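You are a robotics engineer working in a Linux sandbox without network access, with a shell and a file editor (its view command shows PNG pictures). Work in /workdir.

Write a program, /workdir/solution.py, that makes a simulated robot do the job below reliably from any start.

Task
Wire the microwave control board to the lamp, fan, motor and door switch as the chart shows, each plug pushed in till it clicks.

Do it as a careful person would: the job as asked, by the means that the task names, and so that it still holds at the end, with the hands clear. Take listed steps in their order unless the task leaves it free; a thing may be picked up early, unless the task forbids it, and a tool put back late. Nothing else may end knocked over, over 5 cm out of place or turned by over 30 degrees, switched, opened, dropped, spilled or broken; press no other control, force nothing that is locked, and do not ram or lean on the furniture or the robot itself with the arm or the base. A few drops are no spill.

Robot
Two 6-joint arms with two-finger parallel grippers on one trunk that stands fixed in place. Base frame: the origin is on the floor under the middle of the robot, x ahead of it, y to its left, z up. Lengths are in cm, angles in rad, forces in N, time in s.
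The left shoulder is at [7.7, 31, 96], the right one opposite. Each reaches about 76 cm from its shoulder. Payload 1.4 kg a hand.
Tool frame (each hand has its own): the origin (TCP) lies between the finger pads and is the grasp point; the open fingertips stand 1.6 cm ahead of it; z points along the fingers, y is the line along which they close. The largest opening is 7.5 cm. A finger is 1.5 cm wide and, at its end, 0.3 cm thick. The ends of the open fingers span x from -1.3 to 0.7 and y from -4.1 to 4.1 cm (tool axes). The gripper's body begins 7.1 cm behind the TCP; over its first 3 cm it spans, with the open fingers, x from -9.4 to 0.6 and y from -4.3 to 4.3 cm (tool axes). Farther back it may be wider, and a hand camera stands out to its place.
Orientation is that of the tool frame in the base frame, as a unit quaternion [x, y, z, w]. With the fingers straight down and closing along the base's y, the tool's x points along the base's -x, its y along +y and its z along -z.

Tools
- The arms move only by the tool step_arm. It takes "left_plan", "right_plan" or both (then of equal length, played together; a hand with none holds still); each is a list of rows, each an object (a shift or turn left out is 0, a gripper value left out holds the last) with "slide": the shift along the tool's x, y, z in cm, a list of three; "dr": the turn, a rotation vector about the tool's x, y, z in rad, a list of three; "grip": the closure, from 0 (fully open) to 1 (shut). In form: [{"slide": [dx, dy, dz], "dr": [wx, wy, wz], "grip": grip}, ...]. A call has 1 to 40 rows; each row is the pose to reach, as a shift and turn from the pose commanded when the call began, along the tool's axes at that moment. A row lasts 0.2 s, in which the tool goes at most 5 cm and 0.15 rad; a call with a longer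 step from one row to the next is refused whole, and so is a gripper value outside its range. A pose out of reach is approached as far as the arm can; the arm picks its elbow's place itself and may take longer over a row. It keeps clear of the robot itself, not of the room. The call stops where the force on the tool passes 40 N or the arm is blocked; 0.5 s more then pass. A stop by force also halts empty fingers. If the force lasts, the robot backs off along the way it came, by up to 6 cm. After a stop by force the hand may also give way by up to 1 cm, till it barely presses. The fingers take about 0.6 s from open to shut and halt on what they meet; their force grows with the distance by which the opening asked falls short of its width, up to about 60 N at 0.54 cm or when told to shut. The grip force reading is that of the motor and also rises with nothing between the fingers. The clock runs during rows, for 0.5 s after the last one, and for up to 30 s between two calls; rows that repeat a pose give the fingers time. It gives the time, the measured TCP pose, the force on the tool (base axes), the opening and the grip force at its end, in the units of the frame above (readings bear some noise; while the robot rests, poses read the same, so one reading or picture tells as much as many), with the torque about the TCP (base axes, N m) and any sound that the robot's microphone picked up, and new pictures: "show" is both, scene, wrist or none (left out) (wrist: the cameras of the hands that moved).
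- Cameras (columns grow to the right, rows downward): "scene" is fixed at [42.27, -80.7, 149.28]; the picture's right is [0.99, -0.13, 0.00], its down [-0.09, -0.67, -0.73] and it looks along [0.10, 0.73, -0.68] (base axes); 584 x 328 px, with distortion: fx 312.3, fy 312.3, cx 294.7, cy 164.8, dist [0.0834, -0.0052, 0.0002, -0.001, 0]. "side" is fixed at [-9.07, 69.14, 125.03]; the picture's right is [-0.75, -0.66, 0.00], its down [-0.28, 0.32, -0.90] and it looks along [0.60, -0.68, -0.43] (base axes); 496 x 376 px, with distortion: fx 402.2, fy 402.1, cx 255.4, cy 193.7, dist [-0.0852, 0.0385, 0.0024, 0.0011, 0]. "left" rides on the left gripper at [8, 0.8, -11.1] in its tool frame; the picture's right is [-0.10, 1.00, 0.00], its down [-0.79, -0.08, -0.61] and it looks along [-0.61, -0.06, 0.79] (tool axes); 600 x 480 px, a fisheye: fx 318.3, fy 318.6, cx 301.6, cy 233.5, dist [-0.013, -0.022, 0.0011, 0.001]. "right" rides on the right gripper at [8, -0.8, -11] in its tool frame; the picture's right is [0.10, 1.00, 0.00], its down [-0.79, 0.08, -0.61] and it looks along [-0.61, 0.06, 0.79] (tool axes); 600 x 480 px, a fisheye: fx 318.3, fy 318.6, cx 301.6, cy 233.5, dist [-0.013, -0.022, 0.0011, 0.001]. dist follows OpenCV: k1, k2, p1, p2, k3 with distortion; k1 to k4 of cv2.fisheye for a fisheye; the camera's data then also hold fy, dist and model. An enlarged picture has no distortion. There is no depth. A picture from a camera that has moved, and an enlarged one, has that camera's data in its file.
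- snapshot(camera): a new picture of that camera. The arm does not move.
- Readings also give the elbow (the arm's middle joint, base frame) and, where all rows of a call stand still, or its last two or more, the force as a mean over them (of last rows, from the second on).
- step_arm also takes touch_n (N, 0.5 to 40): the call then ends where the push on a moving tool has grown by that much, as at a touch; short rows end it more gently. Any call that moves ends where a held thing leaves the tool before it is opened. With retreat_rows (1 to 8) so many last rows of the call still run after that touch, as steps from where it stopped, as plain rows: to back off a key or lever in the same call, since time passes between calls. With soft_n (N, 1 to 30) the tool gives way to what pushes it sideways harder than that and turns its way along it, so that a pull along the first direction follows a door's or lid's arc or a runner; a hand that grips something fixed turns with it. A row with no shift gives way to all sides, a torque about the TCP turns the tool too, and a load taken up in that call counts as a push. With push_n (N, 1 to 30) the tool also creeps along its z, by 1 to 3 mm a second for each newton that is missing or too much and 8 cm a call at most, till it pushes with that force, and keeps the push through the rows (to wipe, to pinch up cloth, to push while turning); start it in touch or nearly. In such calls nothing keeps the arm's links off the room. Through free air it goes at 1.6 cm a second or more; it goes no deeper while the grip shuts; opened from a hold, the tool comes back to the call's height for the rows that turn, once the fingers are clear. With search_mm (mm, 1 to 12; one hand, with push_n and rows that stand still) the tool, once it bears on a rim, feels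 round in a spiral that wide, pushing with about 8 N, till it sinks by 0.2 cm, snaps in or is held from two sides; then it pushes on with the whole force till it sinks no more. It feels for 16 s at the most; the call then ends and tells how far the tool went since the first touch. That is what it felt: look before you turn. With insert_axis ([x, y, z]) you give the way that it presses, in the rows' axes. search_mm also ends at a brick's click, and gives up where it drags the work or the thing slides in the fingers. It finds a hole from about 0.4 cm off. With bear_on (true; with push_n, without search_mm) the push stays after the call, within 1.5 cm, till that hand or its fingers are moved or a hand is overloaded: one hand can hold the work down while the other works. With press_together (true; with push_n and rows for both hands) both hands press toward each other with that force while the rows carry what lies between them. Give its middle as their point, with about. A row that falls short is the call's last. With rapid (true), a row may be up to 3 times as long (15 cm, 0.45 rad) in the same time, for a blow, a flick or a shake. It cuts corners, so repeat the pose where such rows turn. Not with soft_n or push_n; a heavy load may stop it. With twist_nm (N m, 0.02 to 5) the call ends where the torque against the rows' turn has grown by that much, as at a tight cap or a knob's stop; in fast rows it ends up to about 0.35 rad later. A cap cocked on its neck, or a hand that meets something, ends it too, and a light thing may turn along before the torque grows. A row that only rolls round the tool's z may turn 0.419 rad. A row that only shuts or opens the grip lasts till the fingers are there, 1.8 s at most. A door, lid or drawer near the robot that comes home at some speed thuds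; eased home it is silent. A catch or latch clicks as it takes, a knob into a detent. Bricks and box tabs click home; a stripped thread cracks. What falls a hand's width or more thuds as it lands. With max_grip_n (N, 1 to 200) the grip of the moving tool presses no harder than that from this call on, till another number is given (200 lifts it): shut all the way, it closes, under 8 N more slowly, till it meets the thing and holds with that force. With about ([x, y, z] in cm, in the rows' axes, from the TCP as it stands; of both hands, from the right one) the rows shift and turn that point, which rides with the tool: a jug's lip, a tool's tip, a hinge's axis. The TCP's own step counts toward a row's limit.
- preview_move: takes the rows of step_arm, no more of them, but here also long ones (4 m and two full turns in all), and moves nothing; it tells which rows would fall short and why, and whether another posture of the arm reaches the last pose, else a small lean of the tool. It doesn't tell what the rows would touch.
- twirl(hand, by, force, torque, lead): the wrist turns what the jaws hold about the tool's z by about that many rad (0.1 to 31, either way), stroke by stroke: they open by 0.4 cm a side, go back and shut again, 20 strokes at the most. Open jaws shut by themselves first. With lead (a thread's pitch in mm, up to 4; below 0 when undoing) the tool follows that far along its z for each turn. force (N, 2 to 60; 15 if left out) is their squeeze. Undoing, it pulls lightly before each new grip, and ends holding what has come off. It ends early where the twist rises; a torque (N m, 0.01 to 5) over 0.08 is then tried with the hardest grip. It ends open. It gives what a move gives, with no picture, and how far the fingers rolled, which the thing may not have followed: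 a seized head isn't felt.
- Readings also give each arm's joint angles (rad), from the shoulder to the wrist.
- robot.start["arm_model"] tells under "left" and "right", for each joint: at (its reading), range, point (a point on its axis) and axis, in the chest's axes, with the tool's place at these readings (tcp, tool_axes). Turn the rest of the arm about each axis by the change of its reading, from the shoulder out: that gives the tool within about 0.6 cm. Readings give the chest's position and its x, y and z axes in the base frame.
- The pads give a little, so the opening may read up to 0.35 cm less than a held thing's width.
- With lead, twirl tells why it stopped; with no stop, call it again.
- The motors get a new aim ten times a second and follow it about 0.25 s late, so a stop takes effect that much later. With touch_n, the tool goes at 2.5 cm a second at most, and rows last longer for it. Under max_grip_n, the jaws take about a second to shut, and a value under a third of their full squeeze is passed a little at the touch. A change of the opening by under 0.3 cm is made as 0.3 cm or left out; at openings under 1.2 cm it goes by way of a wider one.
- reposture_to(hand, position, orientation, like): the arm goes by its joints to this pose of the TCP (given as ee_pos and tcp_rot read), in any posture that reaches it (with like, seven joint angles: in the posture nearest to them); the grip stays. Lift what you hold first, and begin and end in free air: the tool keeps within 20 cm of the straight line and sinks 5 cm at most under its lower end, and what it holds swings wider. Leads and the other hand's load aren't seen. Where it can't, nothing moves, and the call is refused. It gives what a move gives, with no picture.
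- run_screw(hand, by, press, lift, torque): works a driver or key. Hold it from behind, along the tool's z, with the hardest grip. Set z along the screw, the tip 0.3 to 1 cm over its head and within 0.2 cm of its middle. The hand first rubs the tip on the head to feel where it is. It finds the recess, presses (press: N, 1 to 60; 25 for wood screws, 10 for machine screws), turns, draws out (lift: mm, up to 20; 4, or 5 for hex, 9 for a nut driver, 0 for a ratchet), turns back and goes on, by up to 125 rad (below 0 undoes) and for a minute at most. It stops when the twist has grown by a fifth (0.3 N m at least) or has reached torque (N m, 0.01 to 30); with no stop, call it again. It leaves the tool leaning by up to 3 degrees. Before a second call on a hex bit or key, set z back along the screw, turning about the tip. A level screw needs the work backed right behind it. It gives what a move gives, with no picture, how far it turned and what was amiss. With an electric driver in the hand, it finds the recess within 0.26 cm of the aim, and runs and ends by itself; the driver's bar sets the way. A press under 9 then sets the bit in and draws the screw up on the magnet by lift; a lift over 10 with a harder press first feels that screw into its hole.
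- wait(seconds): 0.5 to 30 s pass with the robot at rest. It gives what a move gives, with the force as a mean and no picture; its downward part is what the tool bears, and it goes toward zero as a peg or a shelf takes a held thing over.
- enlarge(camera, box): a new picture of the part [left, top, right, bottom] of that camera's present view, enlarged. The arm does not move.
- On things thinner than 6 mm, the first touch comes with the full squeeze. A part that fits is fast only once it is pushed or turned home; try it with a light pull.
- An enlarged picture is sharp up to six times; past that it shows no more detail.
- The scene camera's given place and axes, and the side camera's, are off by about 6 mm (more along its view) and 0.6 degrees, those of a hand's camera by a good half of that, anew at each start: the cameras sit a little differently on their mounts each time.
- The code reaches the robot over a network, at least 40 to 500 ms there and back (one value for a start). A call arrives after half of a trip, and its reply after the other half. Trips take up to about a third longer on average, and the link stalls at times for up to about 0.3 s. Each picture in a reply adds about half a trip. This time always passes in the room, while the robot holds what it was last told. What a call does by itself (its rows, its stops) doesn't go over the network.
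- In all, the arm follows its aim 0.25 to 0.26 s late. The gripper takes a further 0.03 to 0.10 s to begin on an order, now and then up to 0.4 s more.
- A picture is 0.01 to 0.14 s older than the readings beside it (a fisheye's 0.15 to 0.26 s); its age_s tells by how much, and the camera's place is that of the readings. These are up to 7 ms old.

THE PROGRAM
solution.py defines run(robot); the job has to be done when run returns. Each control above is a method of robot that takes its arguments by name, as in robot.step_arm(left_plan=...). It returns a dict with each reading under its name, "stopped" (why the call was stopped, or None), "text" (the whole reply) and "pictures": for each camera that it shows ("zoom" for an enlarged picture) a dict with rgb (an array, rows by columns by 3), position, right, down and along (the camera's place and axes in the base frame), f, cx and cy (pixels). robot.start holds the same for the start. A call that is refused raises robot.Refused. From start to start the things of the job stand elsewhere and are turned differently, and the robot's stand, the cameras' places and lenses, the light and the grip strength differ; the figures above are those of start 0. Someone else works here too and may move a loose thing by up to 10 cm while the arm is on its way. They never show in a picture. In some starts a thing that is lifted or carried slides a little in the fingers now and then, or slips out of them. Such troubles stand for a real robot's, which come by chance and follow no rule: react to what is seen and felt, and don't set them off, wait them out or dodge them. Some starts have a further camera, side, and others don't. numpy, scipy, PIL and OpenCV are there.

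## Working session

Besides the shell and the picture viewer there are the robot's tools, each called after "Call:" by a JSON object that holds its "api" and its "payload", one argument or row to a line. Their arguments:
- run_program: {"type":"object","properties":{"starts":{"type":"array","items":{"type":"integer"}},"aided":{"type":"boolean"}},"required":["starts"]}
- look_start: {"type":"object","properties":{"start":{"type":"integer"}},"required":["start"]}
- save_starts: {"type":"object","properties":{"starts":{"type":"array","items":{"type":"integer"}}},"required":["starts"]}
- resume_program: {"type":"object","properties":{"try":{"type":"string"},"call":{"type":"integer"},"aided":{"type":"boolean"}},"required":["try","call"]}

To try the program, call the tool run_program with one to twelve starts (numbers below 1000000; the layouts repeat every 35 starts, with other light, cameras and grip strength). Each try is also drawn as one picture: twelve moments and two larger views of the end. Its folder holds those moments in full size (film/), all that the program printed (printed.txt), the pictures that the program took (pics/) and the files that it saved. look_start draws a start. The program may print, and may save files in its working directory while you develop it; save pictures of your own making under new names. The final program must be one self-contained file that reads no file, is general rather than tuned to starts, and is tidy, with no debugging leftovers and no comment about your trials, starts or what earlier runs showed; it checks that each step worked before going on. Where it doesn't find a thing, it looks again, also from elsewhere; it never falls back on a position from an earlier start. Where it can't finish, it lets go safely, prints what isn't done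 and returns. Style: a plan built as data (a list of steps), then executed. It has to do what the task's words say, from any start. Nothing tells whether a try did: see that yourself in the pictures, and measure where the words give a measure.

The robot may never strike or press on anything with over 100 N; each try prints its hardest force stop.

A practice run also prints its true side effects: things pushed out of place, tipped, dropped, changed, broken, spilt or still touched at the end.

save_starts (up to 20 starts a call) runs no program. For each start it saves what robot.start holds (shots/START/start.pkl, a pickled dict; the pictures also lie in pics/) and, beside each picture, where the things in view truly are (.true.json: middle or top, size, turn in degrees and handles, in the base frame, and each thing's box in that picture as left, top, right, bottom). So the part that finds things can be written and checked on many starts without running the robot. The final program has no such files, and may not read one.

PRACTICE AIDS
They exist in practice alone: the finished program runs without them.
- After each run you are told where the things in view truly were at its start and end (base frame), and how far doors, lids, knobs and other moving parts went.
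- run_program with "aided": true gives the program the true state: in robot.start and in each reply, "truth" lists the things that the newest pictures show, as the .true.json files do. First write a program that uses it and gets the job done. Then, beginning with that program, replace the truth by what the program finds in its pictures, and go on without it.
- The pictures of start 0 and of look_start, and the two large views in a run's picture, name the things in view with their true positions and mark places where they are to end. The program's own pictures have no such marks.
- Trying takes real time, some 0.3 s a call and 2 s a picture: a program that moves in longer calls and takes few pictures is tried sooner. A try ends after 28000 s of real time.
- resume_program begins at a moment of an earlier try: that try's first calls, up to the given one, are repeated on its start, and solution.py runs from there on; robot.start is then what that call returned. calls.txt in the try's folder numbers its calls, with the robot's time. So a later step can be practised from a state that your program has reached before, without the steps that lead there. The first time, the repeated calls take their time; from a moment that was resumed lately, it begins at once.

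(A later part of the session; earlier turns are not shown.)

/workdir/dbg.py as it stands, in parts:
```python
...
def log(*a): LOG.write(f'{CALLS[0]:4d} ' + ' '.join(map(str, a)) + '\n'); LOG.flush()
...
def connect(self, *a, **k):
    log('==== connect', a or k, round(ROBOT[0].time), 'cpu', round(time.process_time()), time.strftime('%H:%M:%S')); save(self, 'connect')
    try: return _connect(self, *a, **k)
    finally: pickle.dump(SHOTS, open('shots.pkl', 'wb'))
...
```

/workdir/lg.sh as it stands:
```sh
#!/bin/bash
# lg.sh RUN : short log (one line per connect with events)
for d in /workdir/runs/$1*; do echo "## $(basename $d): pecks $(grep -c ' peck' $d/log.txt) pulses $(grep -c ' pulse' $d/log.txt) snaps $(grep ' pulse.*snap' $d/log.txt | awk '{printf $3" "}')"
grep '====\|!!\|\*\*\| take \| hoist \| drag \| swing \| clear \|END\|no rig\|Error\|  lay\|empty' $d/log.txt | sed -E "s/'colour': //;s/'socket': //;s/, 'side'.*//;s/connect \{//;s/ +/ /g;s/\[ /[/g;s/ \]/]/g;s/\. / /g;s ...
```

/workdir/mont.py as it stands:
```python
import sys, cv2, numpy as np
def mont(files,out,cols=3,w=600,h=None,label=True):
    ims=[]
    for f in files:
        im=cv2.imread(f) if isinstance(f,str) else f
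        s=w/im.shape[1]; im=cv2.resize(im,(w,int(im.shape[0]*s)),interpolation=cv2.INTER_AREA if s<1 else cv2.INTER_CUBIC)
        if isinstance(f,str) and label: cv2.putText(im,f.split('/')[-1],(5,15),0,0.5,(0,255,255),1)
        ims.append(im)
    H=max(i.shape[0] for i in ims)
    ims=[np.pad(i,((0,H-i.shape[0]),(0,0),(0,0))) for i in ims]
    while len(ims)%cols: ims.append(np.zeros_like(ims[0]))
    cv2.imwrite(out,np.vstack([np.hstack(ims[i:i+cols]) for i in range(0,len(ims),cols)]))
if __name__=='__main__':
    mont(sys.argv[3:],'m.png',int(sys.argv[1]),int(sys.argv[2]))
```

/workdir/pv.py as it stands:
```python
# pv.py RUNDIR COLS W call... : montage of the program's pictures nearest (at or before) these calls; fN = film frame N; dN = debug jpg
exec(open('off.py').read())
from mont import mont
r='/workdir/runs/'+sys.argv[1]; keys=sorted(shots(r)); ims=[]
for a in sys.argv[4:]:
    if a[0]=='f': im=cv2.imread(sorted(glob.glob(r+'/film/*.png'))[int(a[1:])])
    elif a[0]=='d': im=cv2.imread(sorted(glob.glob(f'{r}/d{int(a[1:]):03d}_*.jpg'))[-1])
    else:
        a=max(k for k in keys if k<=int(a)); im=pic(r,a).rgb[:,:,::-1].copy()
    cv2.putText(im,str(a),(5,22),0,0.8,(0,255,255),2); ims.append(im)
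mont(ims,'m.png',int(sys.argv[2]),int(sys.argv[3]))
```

Call:
{"api": "run_program", "payload": {
  "starts": [260,267,268,258,272,251,250,265,261,269,273,266]
}}

```text
start 260: the program ran to its end; ended at 1458 s after 930 calls; force stops 0; side effects: none; picture: runs/048_start260/film.png
truly, at the start (base frame, cm): yellow harness lead middle [39.8, 36.7, 74.2]; yellow harness plug middle [50.1, 39.9, 74.7], turned -86.0 degrees; yellow harness plug middle [50.5, 35.1, 74.6], turned -86.0 degrees; blue harness lead middle [51.1, 41.8, 74.3]; blue harness plug middle [59.8, 41.6, 74.6], turned -75.0 degrees; blue harness plug middle [61.0, 37.0, 74.6], turned -75.0 degrees; red harness lead middle [45.6, -32.5, 74.4]; red harness plug middle [56.0, -29.7, 74.6], turned -85.0 degrees; red harness plug middle [56.2, -34.6, 74.6], turned -89.0 degrees; green harness lead middle [41.4, -27.0, 74.4]; green harness plug middle [49.8, -20.0, 74.6], turned -64.0 degrees; green harness plug middle [51.5, -24.5, 74.6], turned -64.0 degrees
truly, at the end (base frame, cm): yellow harness lead middle [42.4, 19.2, 76.2]; yellow harness plug middle [49.6, 9.3, 77.6], turned -95.0 degrees; yellow harness plug middle [51.1, 27.8, 77.6], turned -94.0 degrees; blue harness lead middle [41.5, 13.4, 76.6]; blue harness plug middle [49.2, 5.5, 77.6], turned -95.0 degrees; blue harness plug middle [50.5, 20.3, 77.6], turned -94.0 degrees; red harness lead middle [41.1, 3.4, 76.2]; red harness plug middle [49.9, 13.1, 77.6], turned 86.0 degrees; red harness plug middle [48.3, -5.6, 77.6], turned 85.0 degrees; green harness lead middle [40.7, -5.2, 76.5]; green harness plug middle [47.7, -13.0, 77.6], turned -96.0 degrees; green harness plug middle [48.9, 1.7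, 77.6], turned -96.0 degrees
done: all eight plugs are home
in 8 calls 930 troubles 5

start 267: the program ran to its end; ended at 678 s after 453 calls; force stops 0; side effects: none; picture: runs/048_start267/film.png
truly, at the start (base frame, cm): yellow harness lead middle [54.1, 23.8, 74.2]; yellow harness plug middle [62.9, 29.9, 74.6], turned -68.0 degrees; yellow harness plug middle [64.7, 25.4, 74.6], turned -68.0 degrees; blue harness lead middle [44.1, 38.7, 74.2]; blue harness plug middle [54.8, 38.0, 74.6], turned -107.0 degrees; blue harness plug middle [53.5, 33.4, 74.6], turned -107.0 degrees; red harness lead middle [65.2, -39.2, 74.3]; red harness plug middle [74.3, -32.8, 74.6], turned -90.0 degrees; red harness plug middle [74.3, -37.6, 74.6], turned -90.0 degrees; green harness lead middle [56.1, -32.2, 74.2]; green harness plug middle [67.2, -32.1, 74.6], turned -115.0 degrees; green harness plug middle [65.2, -36.4, 74.7], turned -115.0 degrees
truly, at the end (base frame, cm): yellow harness lead middle [38.7, 5.3, 76.2]; yellow harness plug middle [46.2, -3.9, 77.6], turned -93.0 degrees; yellow harness plug middle [46.4, 14.6, 77.6], turned -89.0 degrees; blue harness lead middle [37.1, 1.0, 76.5]; blue harness plug middle [46.1, -7.7, 77.6], turned -94.0 degrees; blue harness plug middle [46.3, 7.1, 77.6], turned -90.0 degrees; red harness lead middle [38.5, -9.3, 76.4]; red harness plug middle [45.9, -18.8, 77.6], turned -92.0 degrees; red harness plug middle [46.2, -0.2, 77.6], turned -90.0 degrees; green harness lead middle [37.5, -18.6, 76.0]; green harness plug middle [45.8, -26.3, 77.6], turned -91.0 degrees; green harness plug middle [46.1, -11.6, 77.6], turned -91.0 degrees
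done: all eight plugs are home
in 8 calls 453 troubles 0

start 268: the program ran to its end; ended at 695 s after 525 calls; force stops 0; side effects: none; picture: runs/048_start268/film.png
truly, at the start (base frame, cm): yellow harness lead middle [55.4, 17.5, 76.9]; yellow harness plug middle [64.7, 20.4, 74.6], turned -95.0 degrees; yellow harness plug middle [64.3, 15.6, 74.6], turned -95.0 degrees; blue harness lead middle [56.5, 30.0, 74.2]; blue harness plug middle [65.5, 35.9, 74.6], turned -69.0 degrees; blue harness plug middle [67.1, 31.4, 74.6], turned -69.0 degrees; red harness lead middle [56.6, -44.3, 74.2]; red harness plug middle [67.3, -42.8, 74.6], turned -95.0 degrees; red harness plug middle [66.8, -47.6, 74.6], turned -95.0 degrees; green harness lead middle [51.3, -37.1, 74.2]; green harness plug middle [59.7, -30.3, 74.6], turned -64.0 degrees; green harness plug middle [61.8, -34.6, 74.6], turned -64.0 degrees
truly, at the end (base frame, cm): yellow harness lead middle [44.0, 11.2, 78.4]; yellow harness plug middle [48.4, 17.4, 77.6], turned -92.0 degrees; yellow harness plug middle [47.7, -1.2, 77.6], turned 88.0 degrees; blue harness lead middle [39.4, 3.1, 76.0]; blue harness plug middle [47.6, -4.9, 77.6], turned -94.0 degrees; blue harness plug middle [48.2, 9.9, 77.6], turned -91.0 degrees; red harness lead middle [39.3, -6.6, 76.5]; red harness plug middle [47.2, -16.1, 77.6], turned -93.0 degrees; red harness plug middle [47.9, 2.5, 77.6], turned -89.0 degrees; green harness lead middle [38.7, -15.9, 75.7]; green harness plug middle [46.9, -23.5, 77.6], turned -93.0 degrees; green harness plug middle [47.5, -8.8, 77.6], turned -92.0 degrees
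done: all eight plugs are home
in 8 calls 525 troubles 0

start 258: the program ran to its end; ended at 774 s after 583 calls; force stops 0; side effects: none; picture: runs/048_start258/film.png
truly, at the start (base frame, cm): yellow harness lead middle [65.2, 38.1, 74.2]; yellow harness plug middle [75.9, 37.3, 74.6], turned -107.0 degrees; yellow harness plug middle [74.5, 32.7, 74.6], turned -107.0 degrees; blue harness lead middle [53.0, 47.3, 74.2]; blue harness plug middle [62.6, 52.1, 74.6], turned -77.0 degrees; blue harness plug middle [63.7, 47.4, 74.6], turned -77.0 degrees; red harness lead middle [59.4, -23.7, 74.2]; red harness plug middle [69.1, -28.4, 74.6], turned -129.0 degrees; red harness plug middle [66.1, -32.1, 74.6], turned -129.0 degrees; green harness lead middle [50.8, -18.7, 74.3]; green harness plug middle [62.0, -19.3, 74.6], turned -106.0 degrees; green harness plug middle [59.8, -23.7, 74.7], turned -100.0 degrees
truly, at the end (base frame, cm): yellow harness lead middle [38.7, 20.6, 76.5]; yellow harness plug middle [45.6, 10.3, 77.6], turned -97.0 degrees; yellow harness plug middle [48.0, 28.7, 77.6], turned -97.0 degrees; blue harness lead middle [37.6, 14.9, 76.0]; blue harness plug middle [45.2, 6.5, 77.6], turned -98.0 degrees; blue harness plug middle [47.0, 21.3, 77.6], turned -97.0 degrees; red harness lead middle [36.1, 4.7, 76.2]; red harness plug middle [43.8, -4.5, 77.6], turned -98.0 degrees; red harness plug middle [46.1, 14.0, 77.6], turned -97.0 degrees; green harness lead middle [35.8, -2.8, 75.9]; green harness plug middle [42.8, -12.0, 77.6], turned -98.0 degrees; green harness plug middle [44.7, 2.7, 77.6], turned -97.0 degrees
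done: all eight plugs are home
in 8 calls 583 troubles 1

start 272: the program ran to its end; ended at 641 s after 462 calls; force stops 0; side effects: none; picture: runs/048_start272/film.png
truly, at the start (base frame, cm): yellow harness lead middle [47.8, 19.4, 74.2]; yellow harness plug middle [56.6, 25.5, 74.6], turned -68.0 degrees; yellow harness plug middle [58.4, 21.1, 74.6], turned -68.0 degrees; blue harness lead middle [55.1, 30.1, 74.2]; blue harness plug middle [63.3, 37.0, 74.6], turned -63.0 degrees; blue harness plug middle [65.5, 32.8, 74.6], turned -63.0 degrees; red harness lead middle [52.6, -43.2, 74.5]; red harness plug middle [63.4, -45.0, 74.6], turned -118.0 degrees; red harness plug middle [61.1, -49.2, 74.6], turned -118.0 degrees; green harness lead middle [47.3, -41.6, 74.2]; green harness plug middle [56.4, -35.8, 74.6], turned -70.0 degrees; green harness plug middle [58.0, -40.3, 74.6], turned -70.0 degrees
truly, at the end (base frame, cm): yellow harness lead middle [37.6, 1.4, 76.2]; yellow harness plug middle [46.9, -6.7, 77.6], turned -81.0 degrees; yellow harness plug middle [43.8, 11.6, 77.6], turned -80.0 degrees; blue harness lead middle [37.7, -4.2, 76.0]; blue harness plug middle [47.5, -10.5, 77.6], turned -82.0 degrees; blue harness plug middle [45.1, 4.2, 77.6], turned -80.0 degrees; red harness lead middle [39.6, -13.6, 76.6]; red harness plug middle [49.3, -21.4, 77.6], turned -84.0 degrees; red harness plug middle [46.3, -3.0, 77.6], turned -81.0 degrees; green harness lead middle [41.0, -23.0, 75.9]; green harness plug middle [50.6, -28.9, 77.6], turned -81.0 degrees; green harness plug middle [48.2, -14.3, 77.6], turned -80.0 degrees
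done: all eight plugs are home
in 8 calls 462 troubles 0

start 251: the program ran to its end; ended at 746 s after 526 calls; force stops 0; side effects: none; picture: runs/048_start251/film.png
truly, at the start (base frame, cm): yellow harness lead middle [59.8, 33.2, 74.2]; yellow harness plug middle [70.5, 31.9, 74.6], turned -110.0 degrees; yellow harness plug middle [68.8, 27.4, 74.6], turned -110.0 degrees; blue harness lead middle [65.7, 35.2, 74.5]; blue harness plug middle [75.4, 38.8, 74.6], turned -75.0 degrees; blue harness plug middle [76.6, 34.2, 74.6], turned -76.0 degrees; red harness lead middle [47.8, -38.5, 74.2]; red harness plug middle [57.7, -42.6, 74.6], turned -126.0 degrees; red harness plug middle [54.9, -46.5, 74.6], turned -126.0 degrees; green harness lead middle [52.3, -31.9, 74.2]; green harness plug middle [62.9, -29.8, 74.6], turned -91.0 degrees; green harness plug middle [62.7, -34.6, 74.6], turned -91.0 degrees
truly, at the end (base frame, cm): yellow harness lead middle [38.0, 7.1, 76.1]; yellow harness plug middle [46.5, -1.3, 77.6], turned -87.0 degrees; yellow harness plug middle [44.9, 17.2, 77.6], turned -84.0 degrees; blue harness lead middle [37.8, 1.0, 76.1]; blue harness plug middle [46.9, -5.1, 77.6], turned -86.0 degrees; blue harness plug middle [45.6, 9.7, 77.6], turned -84.0 degrees; red harness lead middle [39.0, -7.7, 76.4]; red harness plug middle [47.9, -16.2, 77.6], turned -86.0 degrees; red harness plug middle [46.2, 2.4, 77.6], turned -84.0 degrees; green harness lead middle [39.9, -16.5, 76.0]; green harness plug middle [48.6, -23.7, 77.6], turned -85.0 degrees; green harness plug middle [47.2, -9.0, 77.6], turned -85.0 degrees
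done: all eight plugs are home
in 8 calls 526 troubles 0

start 250: the program ran to its end; ended at 613 s after 426 calls; force stops 0; side effects: none; picture: runs/048_start250/film.png
truly, at the start (base frame, cm): yellow harness lead middle [45.0, 40.9, 74.2]; yellow harness plug middle [55.8, 40.7, 74.6], turned -104.0 degrees; yellow harness plug middle [54.6, 36.1, 74.6], turned -104.0 degrees; blue harness lead middle [65.1, 43.0, 74.2]; blue harness plug middle [75.0, 47.1, 74.6], turned -80.0 degrees; blue harness plug middle [75.9, 42.4, 74.6], turned -80.0 degrees; red harness lead middle [61.4, -31.6, 74.2]; red harness plug middle [72.0, -33.5, 74.6], turned -113.0 degrees; red harness plug middle [70.1, -37.9, 74.6], turned -113.0 degrees; green harness lead middle [50.3, -18.8, 74.2]; green harness plug middle [61.1, -19.7, 74.6], turned -108.0 degrees; green harness plug middle [59.6, -24.2, 74.6], turned -108.0 degrees
truly, at the end (base frame, cm): yellow harness lead middle [44.3, 19.4, 76.4]; yellow harness plug middle [52.1, 10.6, 77.6], turned -89.0 degrees; yellow harness plug middle [51.8, 29.1, 77.6], turned -88.0 degrees; blue harness lead middle [42.9, 14.9, 76.6]; blue harness plug middle [52.2, 6.8, 77.6], turned -89.0 degrees; blue harness plug middle [51.9, 21.6, 77.6], turned -89.0 degrees; red harness lead middle [43.9, 4.7, 76.6]; red harness plug middle [52.3, -4.4, 77.6], turned -90.0 degrees; red harness plug middle [52.0, 14.3, 77.6], turned -89.0 degrees; green harness lead middle [43.9, -4.7, 75.9]; green harness plug middle [52.5, -11.9, 77.6], turned -90.0 degrees; green harness plug middle [52.2, 2.9, 77.6], turned -89.0 degrees
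done: all eight plugs are home
in 8 calls 426 troubles 0

start 265: the program ran to its end; ended at 673 s after 477 calls; force stops 0; side effects: none; picture: runs/048_start265/film.png
truly, at the start (base frame, cm): yellow harness lead middle [42.7, 41.0, 74.2]; yellow harness plug middle [53.4, 39.4, 74.6], turned -112.0 degrees; yellow harness plug middle [51.6, 34.9, 74.6], turned -112.0 degrees; blue harness lead middle [56.9, 46.2, 74.2]; blue harness plug middle [67.6, 46.3, 74.6], turned -102.0 degrees; blue harness plug middle [66.6, 41.6, 74.6], turned -102.0 degrees; red harness lead middle [43.4, -40.0, 74.2]; red harness plug middle [52.2, -33.8, 74.6], turned -68.0 degrees; red harness plug middle [54.0, -38.3, 74.6], turned -68.0 degrees; green harness lead middle [44.7, -25.1, 74.2]; green harness plug middle [55.3, -23.2, 74.6], turned -93.0 degrees; green harness plug middle [55.0, -28.0, 74.6], turned -93.0 degrees; test rig middle [52.1, 7.5, 77.6], turned -96.0 degrees
truly, at the end (base frame, cm): yellow harness lead middle [39.1, 19.8, 76.3]; yellow harness plug middle [45.8, 10.0, 77.6], turned -96.0 degrees; yellow harness plug middle [47.7, 28.5, 77.6], turned -95.0 degrees; blue harness lead middle [37.1, 15.6, 76.5]; blue harness plug middle [45.5, 6.3, 77.6], turned -96.0 degrees; blue harness plug middle [46.9, 21.1, 77.6], turned -95.0 degrees; red harness lead middle [36.8, 5.2, 76.5]; red harness plug middle [44.3, -4.8, 77.6], turned -97.0 degrees; red harness plug middle [46.2, 13.8, 77.6], turned -95.0 degrees; green harness lead middle [35.9, -4.1, 75.8]; green harness plug middle [43.6, -12.3, 77.6], turned -97.0 degrees; green harness plug middle [45.1, 2.4, 77.6], turned -95.0 degrees
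done: all eight plugs are home
in 8 calls 477 troubles 0

start 261: the program ran to its end; ended at 633 s after 461 calls; force stops 0; side effects: none; picture: runs/048_start261/film.png
truly, at the start (base frame, cm): yellow harness lead middle [52.3, 24.6, 74.2]; yellow harness plug middle [63.0, 23.1, 74.6], turned -111.0 degrees; yellow harness plug middle [61.2, 18.6, 74.6], turned -111.0 degrees; blue harness lead middle [52.0, 34.6, 74.2]; blue harness plug middle [62.7, 35.7, 74.6], turned -97.0 degrees; blue harness plug middle [62.1, 31.0, 74.6], turned -97.0 degrees; red harness lead middle [42.6, -42.8, 74.2]; red harness plug middle [52.9, -46.0, 74.6], turned -120.0 degrees; red harness plug middle [50.5, -50.1, 74.6], turned -120.0 degrees; green harness lead middle [47.8, -44.3, 75.0]; green harness plug middle [56.9, -39.1, 74.6], turned -73.0 degrees; green harness plug middle [58.3, -43.6, 74.6], turned -73.0 degrees; test rig middle [53.1, -8.7, 77.6], turned -77.0 degrees
truly, at the end (base frame, cm): yellow harness lead middle [36.0, -1.1, 76.5]; yellow harness plug middle [46.3, -8.4, 77.6], turned -77.0 degrees; yellow harness plug middle [41.9, 9.7, 77.6], turned -75.0 degrees; blue harness lead middle [36.5, -6.2, 76.5]; blue harness plug middle [47.1, -12.0, 77.6], turned -78.0 degrees; blue harness plug middle [43.7, 2.4, 77.6], turned -76.0 degrees; red harness lead middle [39.2, -16.4, 76.6]; red harness plug middle [49.7, -22.9, 77.6], turned -77.0 degrees; red harness plug middle [45.3, -4.8, 77.6], turned -74.0 degrees; green harness lead middle [41.9, -23.5, 76.9]; green harness plug middle [51.5, -30.2, 77.6], turned -77.0 degrees; green harness plug middle [48.0, -15.8, 77.6], turned -74.0 degrees
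done: all eight plugs are home
in 8 calls 461 troubles 0

start 269: the program ran to its end; ended at 851 s after 585 calls; force stops 0; side effects: none; picture: runs/048_start269/film.png
truly, at the start (base frame, cm): yellow harness lead middle [39.9, 34.2, 74.3]; yellow harness plug middle [50.5, 34.5, 74.7], turned -103.0 degrees; yellow harness plug middle [50.1, 30.7, 74.6], turned -97.0 degrees; blue harness lead middle [47.5, 40.9, 74.4]; blue harness plug middle [55.1, 48.7, 74.6], turned -57.0 degrees; blue harness plug middle [57.4, 44.5, 74.6], turned -58.0 degrees; red harness lead middle [37.7, -32.3, 74.2]; red harness plug middle [48.3, -33.4, 74.6], turned -109.0 degrees; red harness plug middle [46.8, -38.0, 74.6], turned -109.0 degrees; green harness lead middle [43.7, -30.0, 74.4]; green harness plug middle [53.3, -26.7, 74.6], turned -73.0 degrees; green harness plug middle [54.7, -31.3, 74.6], turned -73.0 degrees; test rig middle [50.3, 2.4, 77.6], turned -90.0 degrees; wiring chart middle [70.1, 4.7, 87.3], turned -89.0 degrees
truly, at the end (base frame, cm): yellow harness lead middle [39.7, 17.7, 77.2]; yellow harness plug middle [43.7, 4.4, 77.6], turned -96.0 degrees; yellow harness plug middle [43.8, 22.8, 77.6], turned -88.0 degrees; blue harness lead middle [37.6, 7.5, 76.6]; blue harness plug middle [43.8, 15.4, 77.6], turned -89.0 degrees; blue harness plug middle [43.8, 0.5, 77.6], turned -90.0 degrees; red harness lead middle [35.8, -1.4, 76.3]; red harness plug middle [43.7, -10.6, 77.6], turned -92.0 degrees; red harness plug middle [43.8, 8.0, 77.6], turned -87.0 degrees; green harness lead middle [35.4, -10.9, 76.1]; green harness plug middle [43.7, -18.1, 77.6], turned -91.0 degrees; green harness plug middle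 [43.8, -3.3, 77.6], turned -89.0 degrees
done: all eight plugs are home
in 8 calls 585 troubles 2

start 273: the program ran to its end; ended at 1011 s after 764 calls; force stops 1, the hardest at 40 N; side effects: none; picture: runs/048_start273/film.png
truly, at the start (base frame, cm): yellow harness lead middle [34.4, 43.9, 74.2]; yellow harness plug middle [45.2, 44.3, 74.6], turned -101.0 degrees; yellow harness plug middle [44.2, 39.5, 74.6], turned -101.0 degrees; blue harness lead middle [56.1, 44.0, 74.2]; blue harness plug middle [62.6, 52.6, 74.6], turned -51.0 degrees; blue harness plug middle [65.7, 48.9, 74.6], turned -51.0 degrees; red harness lead middle [36.7, -23.4, 74.2]; red harness plug middle [46.7, -27.3, 74.6], turned -124.0 degrees; red harness plug middle [44.0, -31.3, 74.6], turned -124.0 degrees; green harness lead middle [37.3, -13.9, 74.2]; green harness plug middle [47.2, -18.0, 74.6], turned -125.0 degrees; green harness plug middle [44.4, -21.9, 74.6], turned -125.0 degrees
truly, at the end (base frame, cm): yellow harness lead middle [41.1, 22.4, 76.3]; yellow harness plug middle [49.8, 14.3, 77.6], turned -84.0 degrees; yellow harness plug middle [47.6, 32.7, 77.6], turned -82.0 degrees; blue harness lead middle [40.1, 17.8, 76.5]; blue harness plug middle [50.2, 10.5, 77.6], turned -84.0 degrees; blue harness plug middle [48.5, 25.3, 77.6], turned -83.0 degrees; red harness lead middle [45.6, 11.7, 80.2]; red harness plug middle [51.4, -0.5, 77.6], turned 93.0 degrees; red harness plug middle [49.3, 18.0, 77.6], turned 97.0 degrees; green harness lead middle [43.1, -1.7, 75.9]; green harness plug middle [52.3, -8.0, 77.6], turned -85.0 degrees; green harness plug middle [50.6, 6.6, 77.6], turned -81.0 degrees
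done: all eight plugs are home
in 8 calls 764 troubles 2

start 266: the program ran to its end; ended at 578 s after 446 calls; force stops 0; side effects: none; picture: runs/048_start266/film.png
truly, at the start (base frame, cm): yellow harness lead middle [60.6, 42.5, 74.2]; yellow harness plug middle [71.0, 39.8, 74.6], turned -118.0 degrees; yellow harness plug middle [68.7, 35.5, 74.6], turned -118.0 degrees; blue harness lead middle [54.4, 51.4, 74.2]; blue harness plug middle [65.1, 51.3, 74.6], turned -103.0 degrees; blue harness plug middle [64.0, 46.6, 74.6], turned -103.0 degrees; red harness lead middle [53.3, -28.1, 74.2]; red harness plug middle [64.3, -29.2, 74.6], turned -118.0 degrees; red harness plug middle [62.0, -33.5, 74.6], turned -118.0 degrees; green harness lead middle [48.1, -20.1, 74.2]; green harness plug middle [58.8, -21.3, 74.6], turned -109.0 degrees; green harness plug middle [57.3, -25.8, 74.6], turned -109.0 degrees
truly, at the end (base frame, cm): yellow harness lead middle [46.0, 19.2, 76.4]; yellow harness plug middle [52.1, 9.0, 77.6], turned -100.0 degrees; yellow harness plug middle [55.4, 27.2, 77.6], turned -100.0 degrees; blue harness lead middle [43.9, 15.3, 76.6]; blue harness plug middle [51.4, 5.3, 77.6], turned -101.0 degrees; blue harness plug middle [54.1, 19.9, 77.6], turned -100.0 degrees; red harness lead middle [43.2, 4.9, 76.4]; red harness plug middle [49.5, -5.7, 77.6], turned -101.0 degrees; red harness plug middle [52.8, 12.7, 77.6], turned -100.0 degrees; green harness lead middle [41.1, -4.3, 75.8]; green harness plug middle [48.1, -13.1, 77.6], turned -101.0 degrees; green harness plug middle [50.7, 1.5, 77.6], turned -99.0 degrees
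done: all eight plugs are home
in 8 calls 446 troubles 0
```

```bash
cd /workdir && ./lg.sh 048 | cut -c1-700
```

```text
## 048_start250: pecks 8 pulses 13 snaps 28 28 28 25 25 28 25 28 

 58 green, 5 | 61 insert right(59,-24,1;-1,1) (0.52, False) | 102 clear [37.86 -25.05 67.1] [34 -24 68.6] 24 0.0 | 102 hoist red [55.57 -29.73 61.1] [-0 -8.6 -0] 4
 164 red, 2 | 167 move right(50,-32,-59;-0,-0) (0.44, False) | 176 lay [40 -16 -46.5] 0.0 | 185 insert left(39,-16,-52;-0,0) (0.52, False)
 268 yellow, 3 | 271 insert left(56,40,-7;-0,0) (0.44, False) | 306 clear [44 40.05 -47.3] [40 40 -47.8] 20 0.0 | 306 hoist blue [58.91 40.18 -45.1] [-0 -34.4 -0] 4
 425 green, 7 | 426 END 613 cpu 30 21:58:06
## 048_start251: pecks 10 pulses 10 snaps 25 25 25 25 25 25 28 28 
 | 8 clear [49.12 -32.14 79.6] [54 -34 81.8] 95 0.0 | 8 hoist green [45.63 -31.39 71] [-0 -8.6 -0] 10 | 33 clear [48 52 119.9] [34 52 114.7] 35 0.0 | 33 hoist blue [60.56 33.67 140.9] [39.3 -0 175.7] 10 | 54 clear [39.67 29.6 73.1] [36 28 79.3] 20 0.0 | 54 hoist yellow [54.25 36.67 48.4] [-0 -8.6 -0] 4
 122 yellow, 3 | 125 insert left(51,32,9;1,1) (0.44, False) | 160 clear [35.47 51.72 80.8] [34 48 85.3] 31 0.0 | 160 hoist blue [35.74 54.63 62.9] [-0 -8.6 -0] 4 | 174 clear [35.65 46.72 -39.7] [34 48 -40.6] 31 0.0 | 174 hoist blue [35.65 46.72 -36] [-0 -8.6 -0] 4 | 188 clear [34.92 48.51 -62.2] [34 48 -61.9] 31 0.0 | 188 hoist blue [34.36 48.51 -63.6] [-0 -8.6 -0] 4
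 525 yellow, 0 | 526 END 746 cpu 34 22:01:24
## 048_start258: pecks 11 pulses 17 snaps 28 25 34 28 25 28 28 28 
 | 5 no rig 0.0 0.31 | 16 swing [-7.21 -24.24] 0.44 2.38 [0.81 -0.85 2.65] | 24 ** step_arm stopped in row 4 (right hand): the held thing left the tool; the commanded pose is now the mea | 29 !! setback (swing): the load doesnt follow | 37 swing [-20.72 -24.24] 0.44 2.38 [0.56 0.67 3.03] | 54 clear [42 -46 69.5] [34 -46 75.3] 68 0.0 | 54 hoist green [45.2 -16.22 46] [-0 -8.6 -0] 10 | 79 swing [-24.94 -7.63] 0.44 2.38 [0.93 -0.25 3.24]
 149 green, 5 | 152 insert right(48,-35,-33;-1,1) (0.44, False) | 190 clear [38 -22 -83] [34 -22 -78] 20 0.0 | 190 hoist red [54.2 -21.16 -103] [-0 -8.6 -0] 4
 281 red, 2 | 284 move right(49,-27,-39;-1,0) (0.44, False) | 293 lay [36 -22 -54.4] 0.0 | 302 insert left(36,-22,-54;-1,0) (0.52, False) | 351 clear [37.85 43.07 -64.5] [34 42 -64.5] 24 0.0 | 351 hoist blue [46.52 45.48 -64.5] [-0 -8.6 -0] 4
 406 blue, 4 | 409 insert left(51,48,43;-0,1) (0.44, False) | 458 clear [42 41.87 56.7] [38 42 59.2] 19 0.0 | 458 hoist yellow [59.34 41.47 46.9] [-0 -25.2 -0] 4
 582 green, 7 | 583 END 774 cpu 41 22:02:42
## 048_start260: pecks 10 pulses 11 snaps 25 25 25 25 25 28 28 28 
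 | 5 no rig 0.0 0.24 | 10 clear [42.18 -33.39 -29.1] [40 -42 -24] 29 0.0 | 10 hoist red [39.13 -33.85 -49.4] [-0 -8.6 -0] 10 | 25 clear [39.36 -30.44 59.1] [34 -22 49.7] 35 0.0 | 25 hoist green [38.88 -33.99 96.7] [-0 -8.6 -0] 10 | 40 clear [42 -36 103.7] [34 -36 103.7] 58 0.0 | 40 hoist red [37.86 -32.04 103.7] [-0 -8.6 -0] 10 | 68 clear [35.67 29.86 -4.3] [34 20 3.7] 93 0.0 | 68 hoist yellow [34.11 34.13 -36.2] [-0 -8.6 -0] 10
 132 green, 5 | 135 insert right(48,-27,30;0,2) (0.44, False) | 161 !! setback (advance): the hand doesnt get down to the plug | 167 lift right(49,-27,28;1,1) (0.44, False) | 195 !! setback (advance): the hand doesnt get down to the plug | 201 drag None(49,-28,25;-2,1) None | 201 !! setback (advance): the lead is out of reach | 204 insert right(50,-28,26;-1,0) (0.44, False) | 230 !! setback (advance): the hand doesnt get down to the plug | 236 lift right(50,-28,22;0,-3) (0.52, False) | 263 lay [42 -32 -48.2] 0.0 | 277 insert right(42,-32,-52;-0,19) (0.44, False)
 317 red, 6 | 321 move right(44,-22,-49;89,-1) (0.44, False) | 329 lay [36 -20 -2.2] -62.0 | 344 insert right(41,-23,-67;0,-0) (0.44, False) | 357 !! setback (advance): the plug has slid in the fingers | 358 lay [42 -24 -3.1] 0.0 | 371 insert right(41,-23,-9;25,1) (0.52, False)
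 437 red, 2 | 442 move right(36,-20,-17;89,2) (0.44, False) | 454 lay [44 -28 -47.8] 62.0 | 464 move right(43,-25,-23;-87,1) (0.44, False) | 484 lay [38 -18 -1.9] 62.0 | 493 move right(37,-18,-12;-65,3) (0.44, False) | 506 lay [48 -26 -22.3] 62.0 | 517 move right(45,-23,-3;-82,1) (0.44, False) | 525 lay [40 -20 -76.3] 62.0 | 535 move right(40,-18,-31;-56,2) (0.44, False) | 564 lay [36 -12 17.8] -62.0 | 578 move right(35,-13,33;-88,10) (0.44, False) | 590 lay [42 -24 -22.6] 62.0 | 601 move right(42,-22,-12;89,8) (0.44, False) | 614 lay [46 -30 -47.7] 62.0 | 625 move right(46,-26,-28;89,9) (0.44, False) | 638 lay [38 -24 -1.7] 62.0 | 647 move right(37,-24,-22;89,12) (0.44, False) | 656 lay [44
 929 green, 7 | 930 END 1458 cpu 66 22:12:10
## 048_start261: pecks 8 pulses 10 snaps 25 25 25 25 28 28 25 25 
 | 8 clear [37.61 -29.33 -77.4] [34 -20 -84.7] 127 0.0 | 8 hoist green [42.62 -47.48 -48.2] [-0 -8.6 -0] 10 | 35 clear [46.21 36.01 55.1] [46 40 52.5] 28 0.0 | 35 hoist blue [45.55 35.95 65.6] [-0 -8.6 -0] 4 | 49 clear [47.16 39.48 67] [44 40 67.5] 28 0.0 | 49 hoist blue [46.72 39.67 65.2] [-0 -8.6 -0] 4 | 63 clear [45.69 39.65 65.1] [44 40 65.3] 28 0.0 | 63 hoist blue [45.19 39.84 64.5] [-0 -8.6 -0] 4
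 118 blue, 4 | 121 lift left(48,30,58;-1,0) (0.44, False) | 134 lay [36 20 58.9] 0.0 | 143 insert right(36,19,56;0,-0) (0.52, False) | 184 clear [38 26.18 61.9] [34 26 64.4] 20 0.0 | 184 hoist yellow [45.98 26.96 51.6] [-0 -8.6 -0] 4
 460 yellow, 0 | 461 END 633 cpu 39 21:59:08
## 048_start265: pecks 9 pulses 18 snaps 28 25 25 25 25 28 25 25 

 62 green, 5 | 65 insert right(55,-28,-12;-0,1) (0.44, False) | 99 clear [37.18 -41.82 -69.2] [36 -38 -73.2] 27 0.0 | 99 hoist red [37.18 -43.87 -53.2] [-0 -8.6 -0] 4 | 113 clear [35.93 -37.16 75.6] [34 -36 74.8] 27 0.0 | 113 hoist red [35.65 -37.16 78.5] [-0 -8.6 -0] 4
 169 red, 2 | 172 move right(45,-31,-55;-2,-1) (0.44, False) | 180 lay [36 -20 -53.3] 0.0 | 189 insert left(36,-20,-53;1,-1) (0.52, False)
 271 yellow, 3 | 274 insert left(53,39,-14;-0,1) (0.44, False) | 321 clear [45.14 42.48 -66.2] [42 40 -61.3] 21 0.0 | 321 hoist blue [50.13 46.99 -85.8] [-0 -8.6 -0] 4
 376 blue, 4 | 379 insert left(57,44,37;0,1) (0.44, False) | 428 ** step_arm stopped in row 8 (left hand): the arm was blocked (hand on something outside); the commanded 
 476 green, 7 | 477 END 673 cpu 42 21:59:17
## 048_start266: pecks 8 pulses 11 snaps 25 25 25 28 28 28 25 25 
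 | 8 clear [42.67 -34.55 80.1] [36 -42 89.6] 28 0.0 | 8 hoist red [47.12 -25.2 42.2] [-0 -8.6 -0] 10
 155 red, 2 | 158 move right(49,-29,-63;79,-2) (0.44, False) | 168 lay [38 -20 -54.3] 0.0 | 177 insert left(38,-19,-60;-1,1) (0.52, False) | 224 clear [37.98 42.38 -67.1] [34 42 -63.2] 25 0.0 | 224 hoist yellow [54.45 44.05 -82.9] [-0 -8.6 -0] 4
 282 yellow, 3 | 285 insert left(53,43,14;0,2) (0.44, False) | 322 clear [44.79 48.87 84.4] [42 46 89.1] 26 0.0 | 322 hoist blue [48.06 52.93 65.5] [-0 -8.6 -0] 4
 445 green, 7 | 446 END 578 cpu 31 21:57:44
## 048_start267: pecks 8 pulses 10 snaps 28 25 25 25 25 28 25 25 
 | 8 clear [62 -54 -64.4] [48 -54 -64.2] 43 0.25 | 8 hoist red [59.44 -43.72 -64.3] [-0 -25.2 -0] 10
 101 yellow, 3 | 104 insert left(62,30,11;1,1) (0.44, False) | 145 clear [37.55 39.69 78.2] [36 36 82] 26 0.0 | 145 hoist blue [37.61 41.56 63.2] [-0 -8.6 -0] 4
 198 blue, 4 | 201 insert left(50,36,56;0,1) (0.44, False) | 244 clear [41.4 -46.11 -131.1] [38 -44 -136.4] 24 0.0 | 244 hoist red [49.54 -51.15 -110.1] [-0 -8.6 -0] 4
 299 red, 2 | 302 insert right(50,-47,-72;-0,0) (0.44, False) | 340 clear [37.27 -43.7 -55.8] [34 -46 -49.9] 22 0.0 | 340 hoist green [49.47 -32.96 -79] [-0 -8.6 -0] 4
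 452 yellow, 0 | 453 END 678 cpu 31 21:59:24
## 048_start268: pecks 8 pulses 11 snaps 28 25 28 28 25 25 25 25 
 | 18 clear [37.98 29.59 77.7] [34 30 74.9] 21 0.0 | 18 hoist blue [50.07 28.04 88.7] [-0 -8.6 -0] 4
 128 yellow, 0 | 132 move left(50,26,-89;77,-0) (0.44, False) | 145 lay [48 28 -23.5] 62.0 | 160 move left(48,29,-48;74,1) (0.44, False) | 175 lay [52 28 -3.6] -62.0 | 185 insert left(49,44,38;0,7) (0.44, False)
 231 yellow, 3 | 234 move left(52,26,35;84,1) (0.44, False) | 244 lay [46 34 16.6] 62.0 | 258 insert left(46,35,23;0,28) (0.44, False)
 351 green, 5 | 354 insert right(62,-34,6;-0,2) (0.44, False) | 403 clear [37.69 -37.54 60] [34 -36 56.8] 23 0.0 | 403 hoist red [50.16 -43.12 72.7] [-0 -8.6 -0] 4
 524 yellow, 0 | 525 END 695 cpu 33 22:00:38
## 048_start269: pecks 8 pulses 10 snaps 25 25 28 25 25 28 25 25 
 | 8 clear [60 -56 5.7] [46 -56 14.7] 55 0.5 | 8 hoist green [38.08 -31.87 -33.5] [-0 -8.6 -0] 10 | 33 clear [41.82 41.77 45.3] [34 48 38.5] 26 0.0 | 33 hoist blue [42.17 38.88 72.6] [-0 -8.6 -0] 10 | 49 clear [38.33 39.74 -69] [34 34 -64] 22 0.0 | 49 hoist yellow [35.9 41 -89.1] [-0 -8.6 -0] 10 | 64 clear [36.93 34.6 -74.7] [34 30 -71.4] 63 0.0 | 64 hoist yellow [34.27 34.87 -87.9] [-0 -8.6 -0] 10 | 79 clear [38.68 39.16 59.5] [34 48 51.8] 26 0.0 | 79 hoist blue [36.52 37 90.4] [-0 -8.6 -0] 10
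 143 red, 2 | 146 insert right(46,-37,-48;-0,0) (0.44, False) | 184 clear [39.74 -45.6 -83.5] [38 -42 -91.9] 28 0.0 | 184 hoist green [43.53 -53.59 -49.7] [-0 -8.6 -0] 4
 328 yellow, 3 | 331 insert left(50,37,-32;0,3) (0.44, False) | 372 clear [35.16 48.17 3.2] [34 52 -15.6] 27 0.0 | 372 hoist blue [40.45 29.98 78.3] [-0 -8.6 -0] 4
 387 blue, 1 | 391 hoist None(46,48,17;-0,0) None | 391 clear [37.41 49.91 39.1] [34 52 44.4] 31 0.0 | 391 hoist blue [41.98 47.11 17.9] [-0 -8.6 -0] 4 | 406 hoist None(39,25,-53;7,9) None | 406 !! setback (advance): the lead is out of reach | 410 insert left(36,53,44;-1,1) (0.44, False)
 448 blue, 4 | 451 drag None(39,25,33;-89,2) None | 451 !! setback (advance): the lead is out of reach | 454 drag None(38,25,32;-89,4) None | 454 drag left [33.97 21.98 41.3] [-0 -8.6 -0] to [33.67 32.01 -0.1] | 472 move left(39,29,-20;-89,2) (0.44, False) | 484 lay [46 36 19.8] -62.0 | 493 move left(46,34,22;-89,1) (0.44, False) | 505 lay [36 34 45.1] -62.0 | 520 insert left(35,31,56;4,-8) (0.44, False)
 584 green, 7 | 585 END 851 cpu 45 22:03:31
## 048_start272: pecks 9 pulses 12 snaps 28 28 25 25 25 28 25 28 
 | 8 clear [44 -58 -43.5] [36 -58 -35.7] 33 0.0 | 8 hoist red [46.1 -41.92 -74.9] [-0 -8.6 -0] 10 | 35 clear [37.62 34.3 64.2] [34 36 58.2] 26 0.0 | 35 hoist blue [49.25 28.11 88] [-0 -8.6 -0] 4
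 94 blue, 4 | 97 move left(46,29,59;-1,-2) (0.44, False) | 110 lay [36 20 56.1] 0.0 | 119 insert right(35,19,55;0,0) (0.52, False) | 168 clear [42 24 -85.3] [34 24 -90.2] 23 0.0 | 168 hoist yellow [41.76 16.51 -65.9] [-0 -8.6 -0] 4
 461 yellow, 0 | 462 END 641 cpu 35 21:58:20
## 048_start273: pecks 11 pulses 19 snaps 28 25 25 25 28 25 25 25 

 60 green, 5 | 63 insert right(44,-22,-36;-1,-1) (0.52, False) | 107 clear [33.71 -38.01 67.3] [34 -42 75.8] 41 0.0 | 107 hoist red [31.86 -18.67 33.4] [-0 -8.6 -0] 4
 187 red, 2 | 190 move right(44,-24,-70;89,-2) (0.44, False) | 198 lay [48 -24 -39.7] 62.0 | 207 move right(49,-23,-62;-90,-0) (0.44, False) | 215 lay [44 -16 6.2] 62.0 | 225 drag None(44,-15,-17;-49,2) None | 225 drag right [40.32 -12.92 -72.2] [-0 -8.6 -0] to [34.85 -10.71 -14.1] | 243 move right(39,-12,-46;-66,3) (0.44, False) | 257 lay [50 -22 -14.5] 62.0 | 269 move right(50,-21,-26;-74,2) (0.44, False) | 296 ** step_arm stopped in row 1 (right hand): the force on the tool passed its limit at 40 N (the readings a | 297 !! setback (advance): the fingers didnt close on the plug | 303 move right(50,-21,-27;-79,1) (0.52, False) | 311 lay [40 -10 26.3] -62.0 | 320 move right(40,-11,43;-90,8) 
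 511 yellow, 3 | 514 insert left(45,44,6;-1,-0) (0.44, False) | 549 clear [37.99 41.76 67.2] [34 42 62.6] 20 0.0 | 549 hoist blue [50.48 40.93 85.3] [-0 -8.6 -0] 4
 763 green, 7 | 764 END 1011 cpu 50 22:07:00
```

```bash
cd /workdir && for r in 260 273; do sed -n "/connect.*'red', 'socket': 6/,/connect.*yellow/p" runs/048_start$r/log.txt | grep '====\| take\|  lay\|!!\|crowded\| spot' | awk '!/spot/ || n++<2' | sed -E 's/ +/ /g;s/\(0.[0-9]+, False\)//' | cut -c1-75 | head -48 | paste - - | column -t -s$'\t'; echo; done
```

```text
bash: column: command not found
bash: column: command not found
```

```bash
cd /workdir && python3 pv.py 048_start260 4 470 319 342 369 440 462 491 515 533 576 599 645 690
```

```text
(no output)
```

View /workdir/m.png

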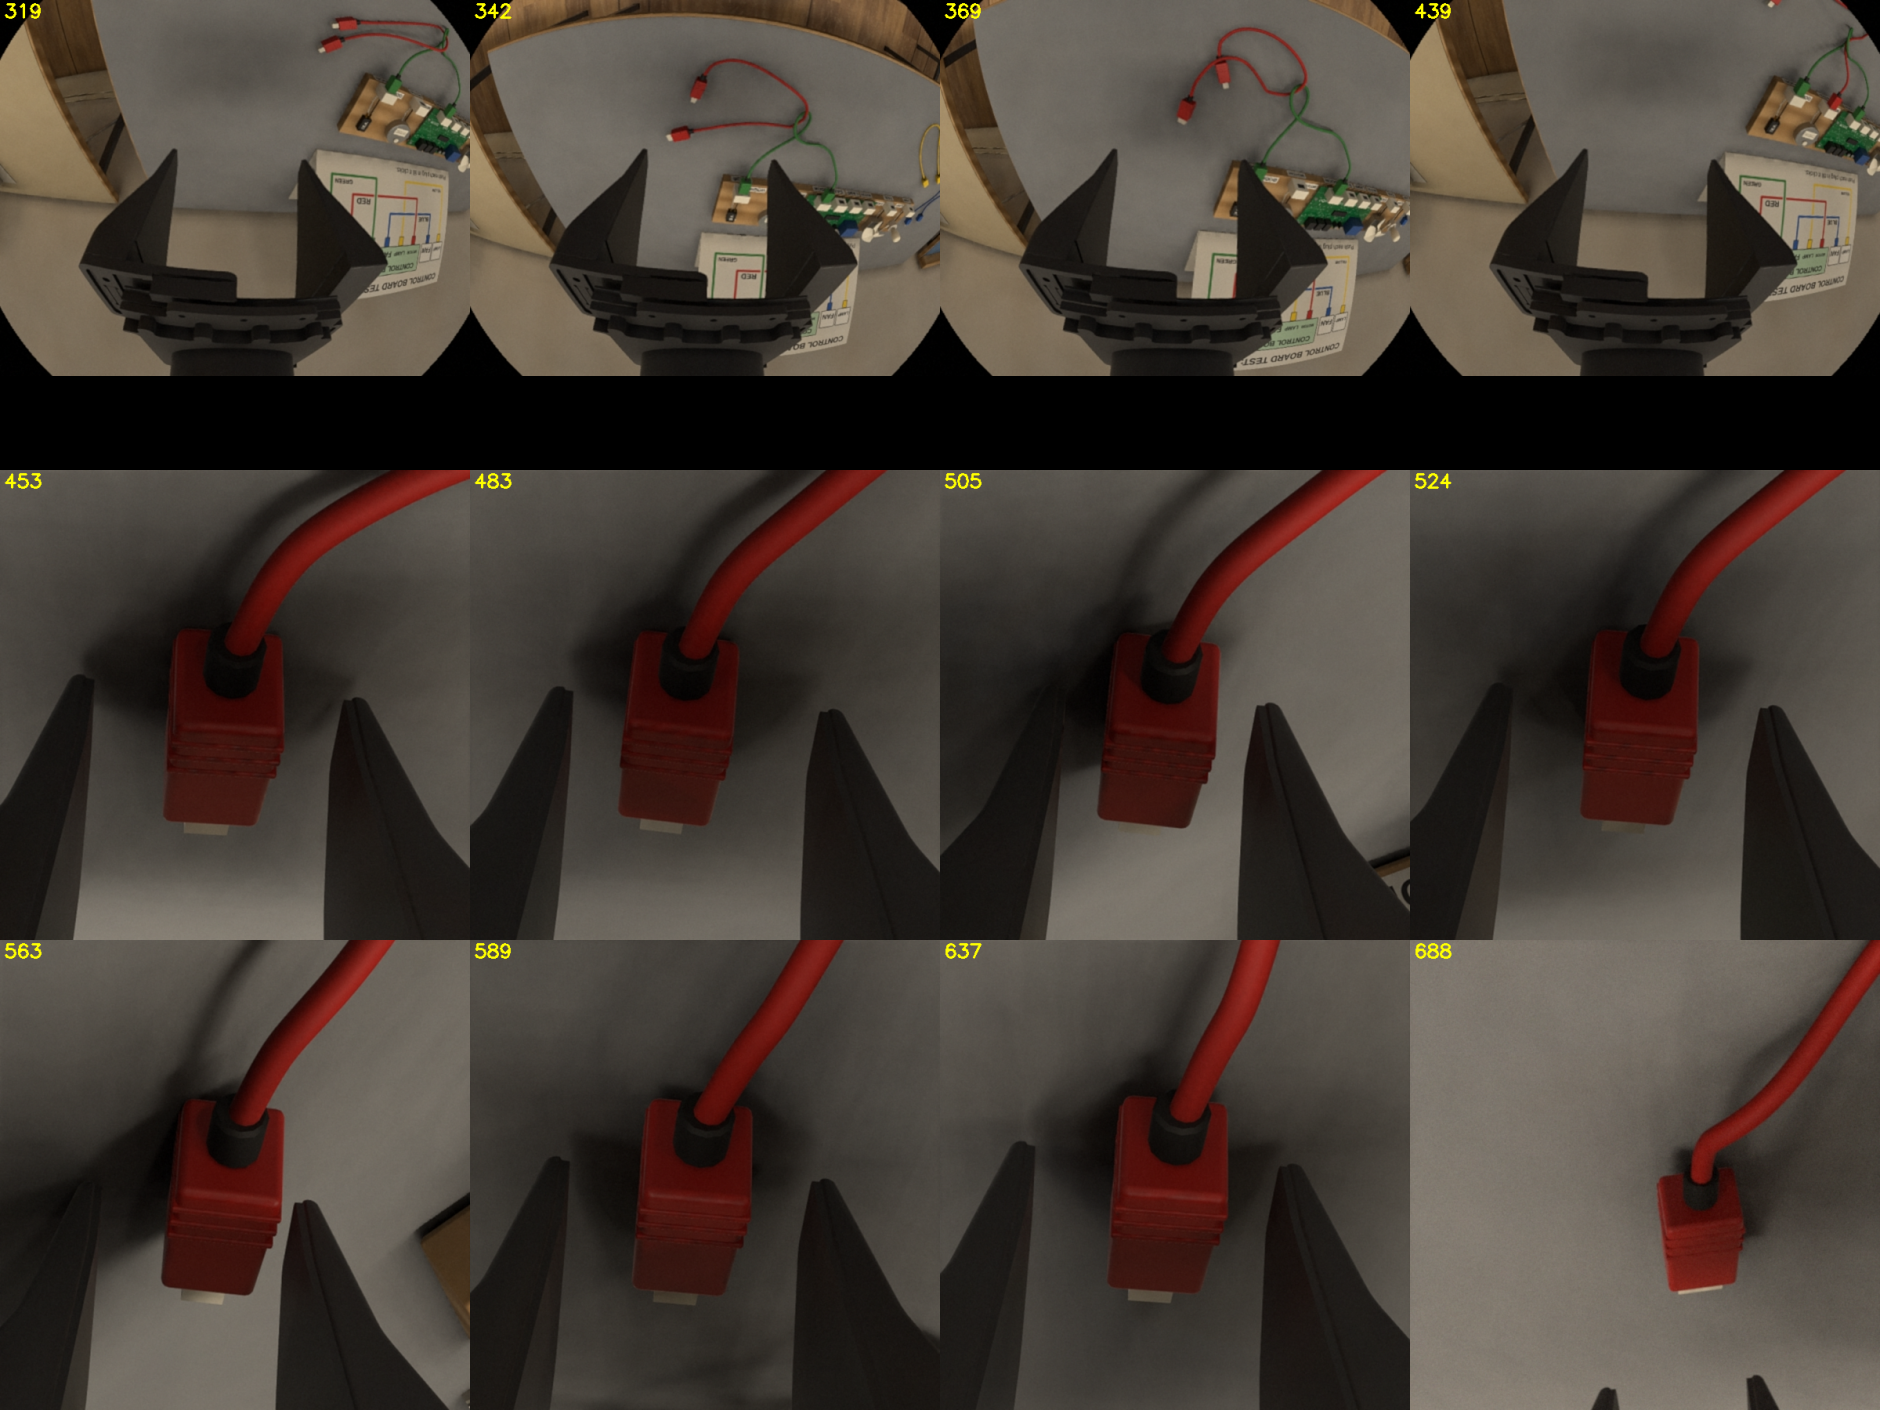

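```bash
cd /workdir && cat > saga.sh <<'EOF'
#!/bin/bash
# saga.sh RUNDIR FROM TO : takes and lays between two patterns
sed -n "/connect.*$2/,/connect.*$3/p" runs/$1/log.txt | grep '====\| take\|  lay\|!!' | sed -E "s/ +/ /g;s/\(0.[0-9]+, False\)//;s/\.[0-9]*//g;s/\[ /[/g;s/ \]/]/g;s/take //;s/connect.*'socket': (.).*/\1/;s/setback \(advance\)://" | cut -c1-60 | tr '\n' '|' | fold -w 230; echo
EOF
chmod +x saga.sh; ./saga.sh 048_start260 "socket': 2" yellow | head -9; echo; ./saga.sh 048_start273 "socket': 6" yellow | head -9
```

```text
 437 ==== 2| 442 move right [36 -20 -17] [89 2] | 454 lay [44 -28 -47] 62| 464 move right [43 -25 -23] [-87 1] | 484 lay [38 -18 -1] 62| 493 move right [37 -18 -12] [-65 3] | 506 lay [48 -26 -22] 62| 517 move right [45 -23 -3] [-8
2 1] | 525 lay [40 -20 -76] 62| 535 move right [40 -18 -31] [-56 2] | 564 lay [36 -12 17] -62| 578 move right [35 -13 33] [-88 10] | 590 lay [42 -24 -22] 62| 601 move right [42 -22 -12] [89 8] | 614 lay [46 -30 -47] 62| 625 move r
ight [46 -26 -28] [89 9] | 638 lay [38 -24 -1] 62| 647 move right [37 -24 -22] [89 12] | 656 lay [44 -22 43] -62| 665 move right [43 -22 48] [-90 15] | 673 lay [38 -22 -76] 62| 683 insert left [37 -21 -35] [-21 5] | 728 ==== 0| 91
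3 ==== 2| 916 ==== 3| 929 ==== 2| 929 ==== 3| 929 ==== 2| 929 ==== 3|

 124 ==== 6| 128 insert right [45 -28 38] [-1 2] | 187 ==== 2| 190 move right [44 -24 -70] [89 -2] | 198 lay [48 -24 -39] 62| 207 move right [49 -23 -62] [-90 -0] | 215 lay [44 -16 6] 62| 225 drag None [44 -15 -17] [-49 2] None| 2
43 move right [39 -12 -46] [-66 3] | 257 lay [50 -22 -14] 62| 269 move right [50 -21 -26] [-74 2] | 297 !!  the fingers didn't close on the plug| 303 move right [50 -21 -27] [-79 1] | 311 lay [40 -10 26] -62| 320 move right [40 -1
1 43] [-90 8] | 335 lay [44 -20 -14] 62| 346 move right [45 -16 6] [-90 8] | 363 lay [46 -18 -39] 62| 377 drag None [46 -17 -34] [-42 3] None| 395 move right [40 -15 -36] [90 12] | 404 lay [42 -14 5] -62| 413 move right [42 -14 27
] [-89 14] | 421 lay [54 -24 5] 62| 430 move right [54 -22 2] [89 13] | 447 lay [42 -14 -68] 62| 458 !! step failed (connect): the red plug doesn't get home| 462 ==== 0| 749 ==== 6| 752 ==== 7| 756 ==== 0| 763 ==== 6| 763 ==== 7| 
763 ==== 0| 763 ==== 6| 763 ==== 7|
```

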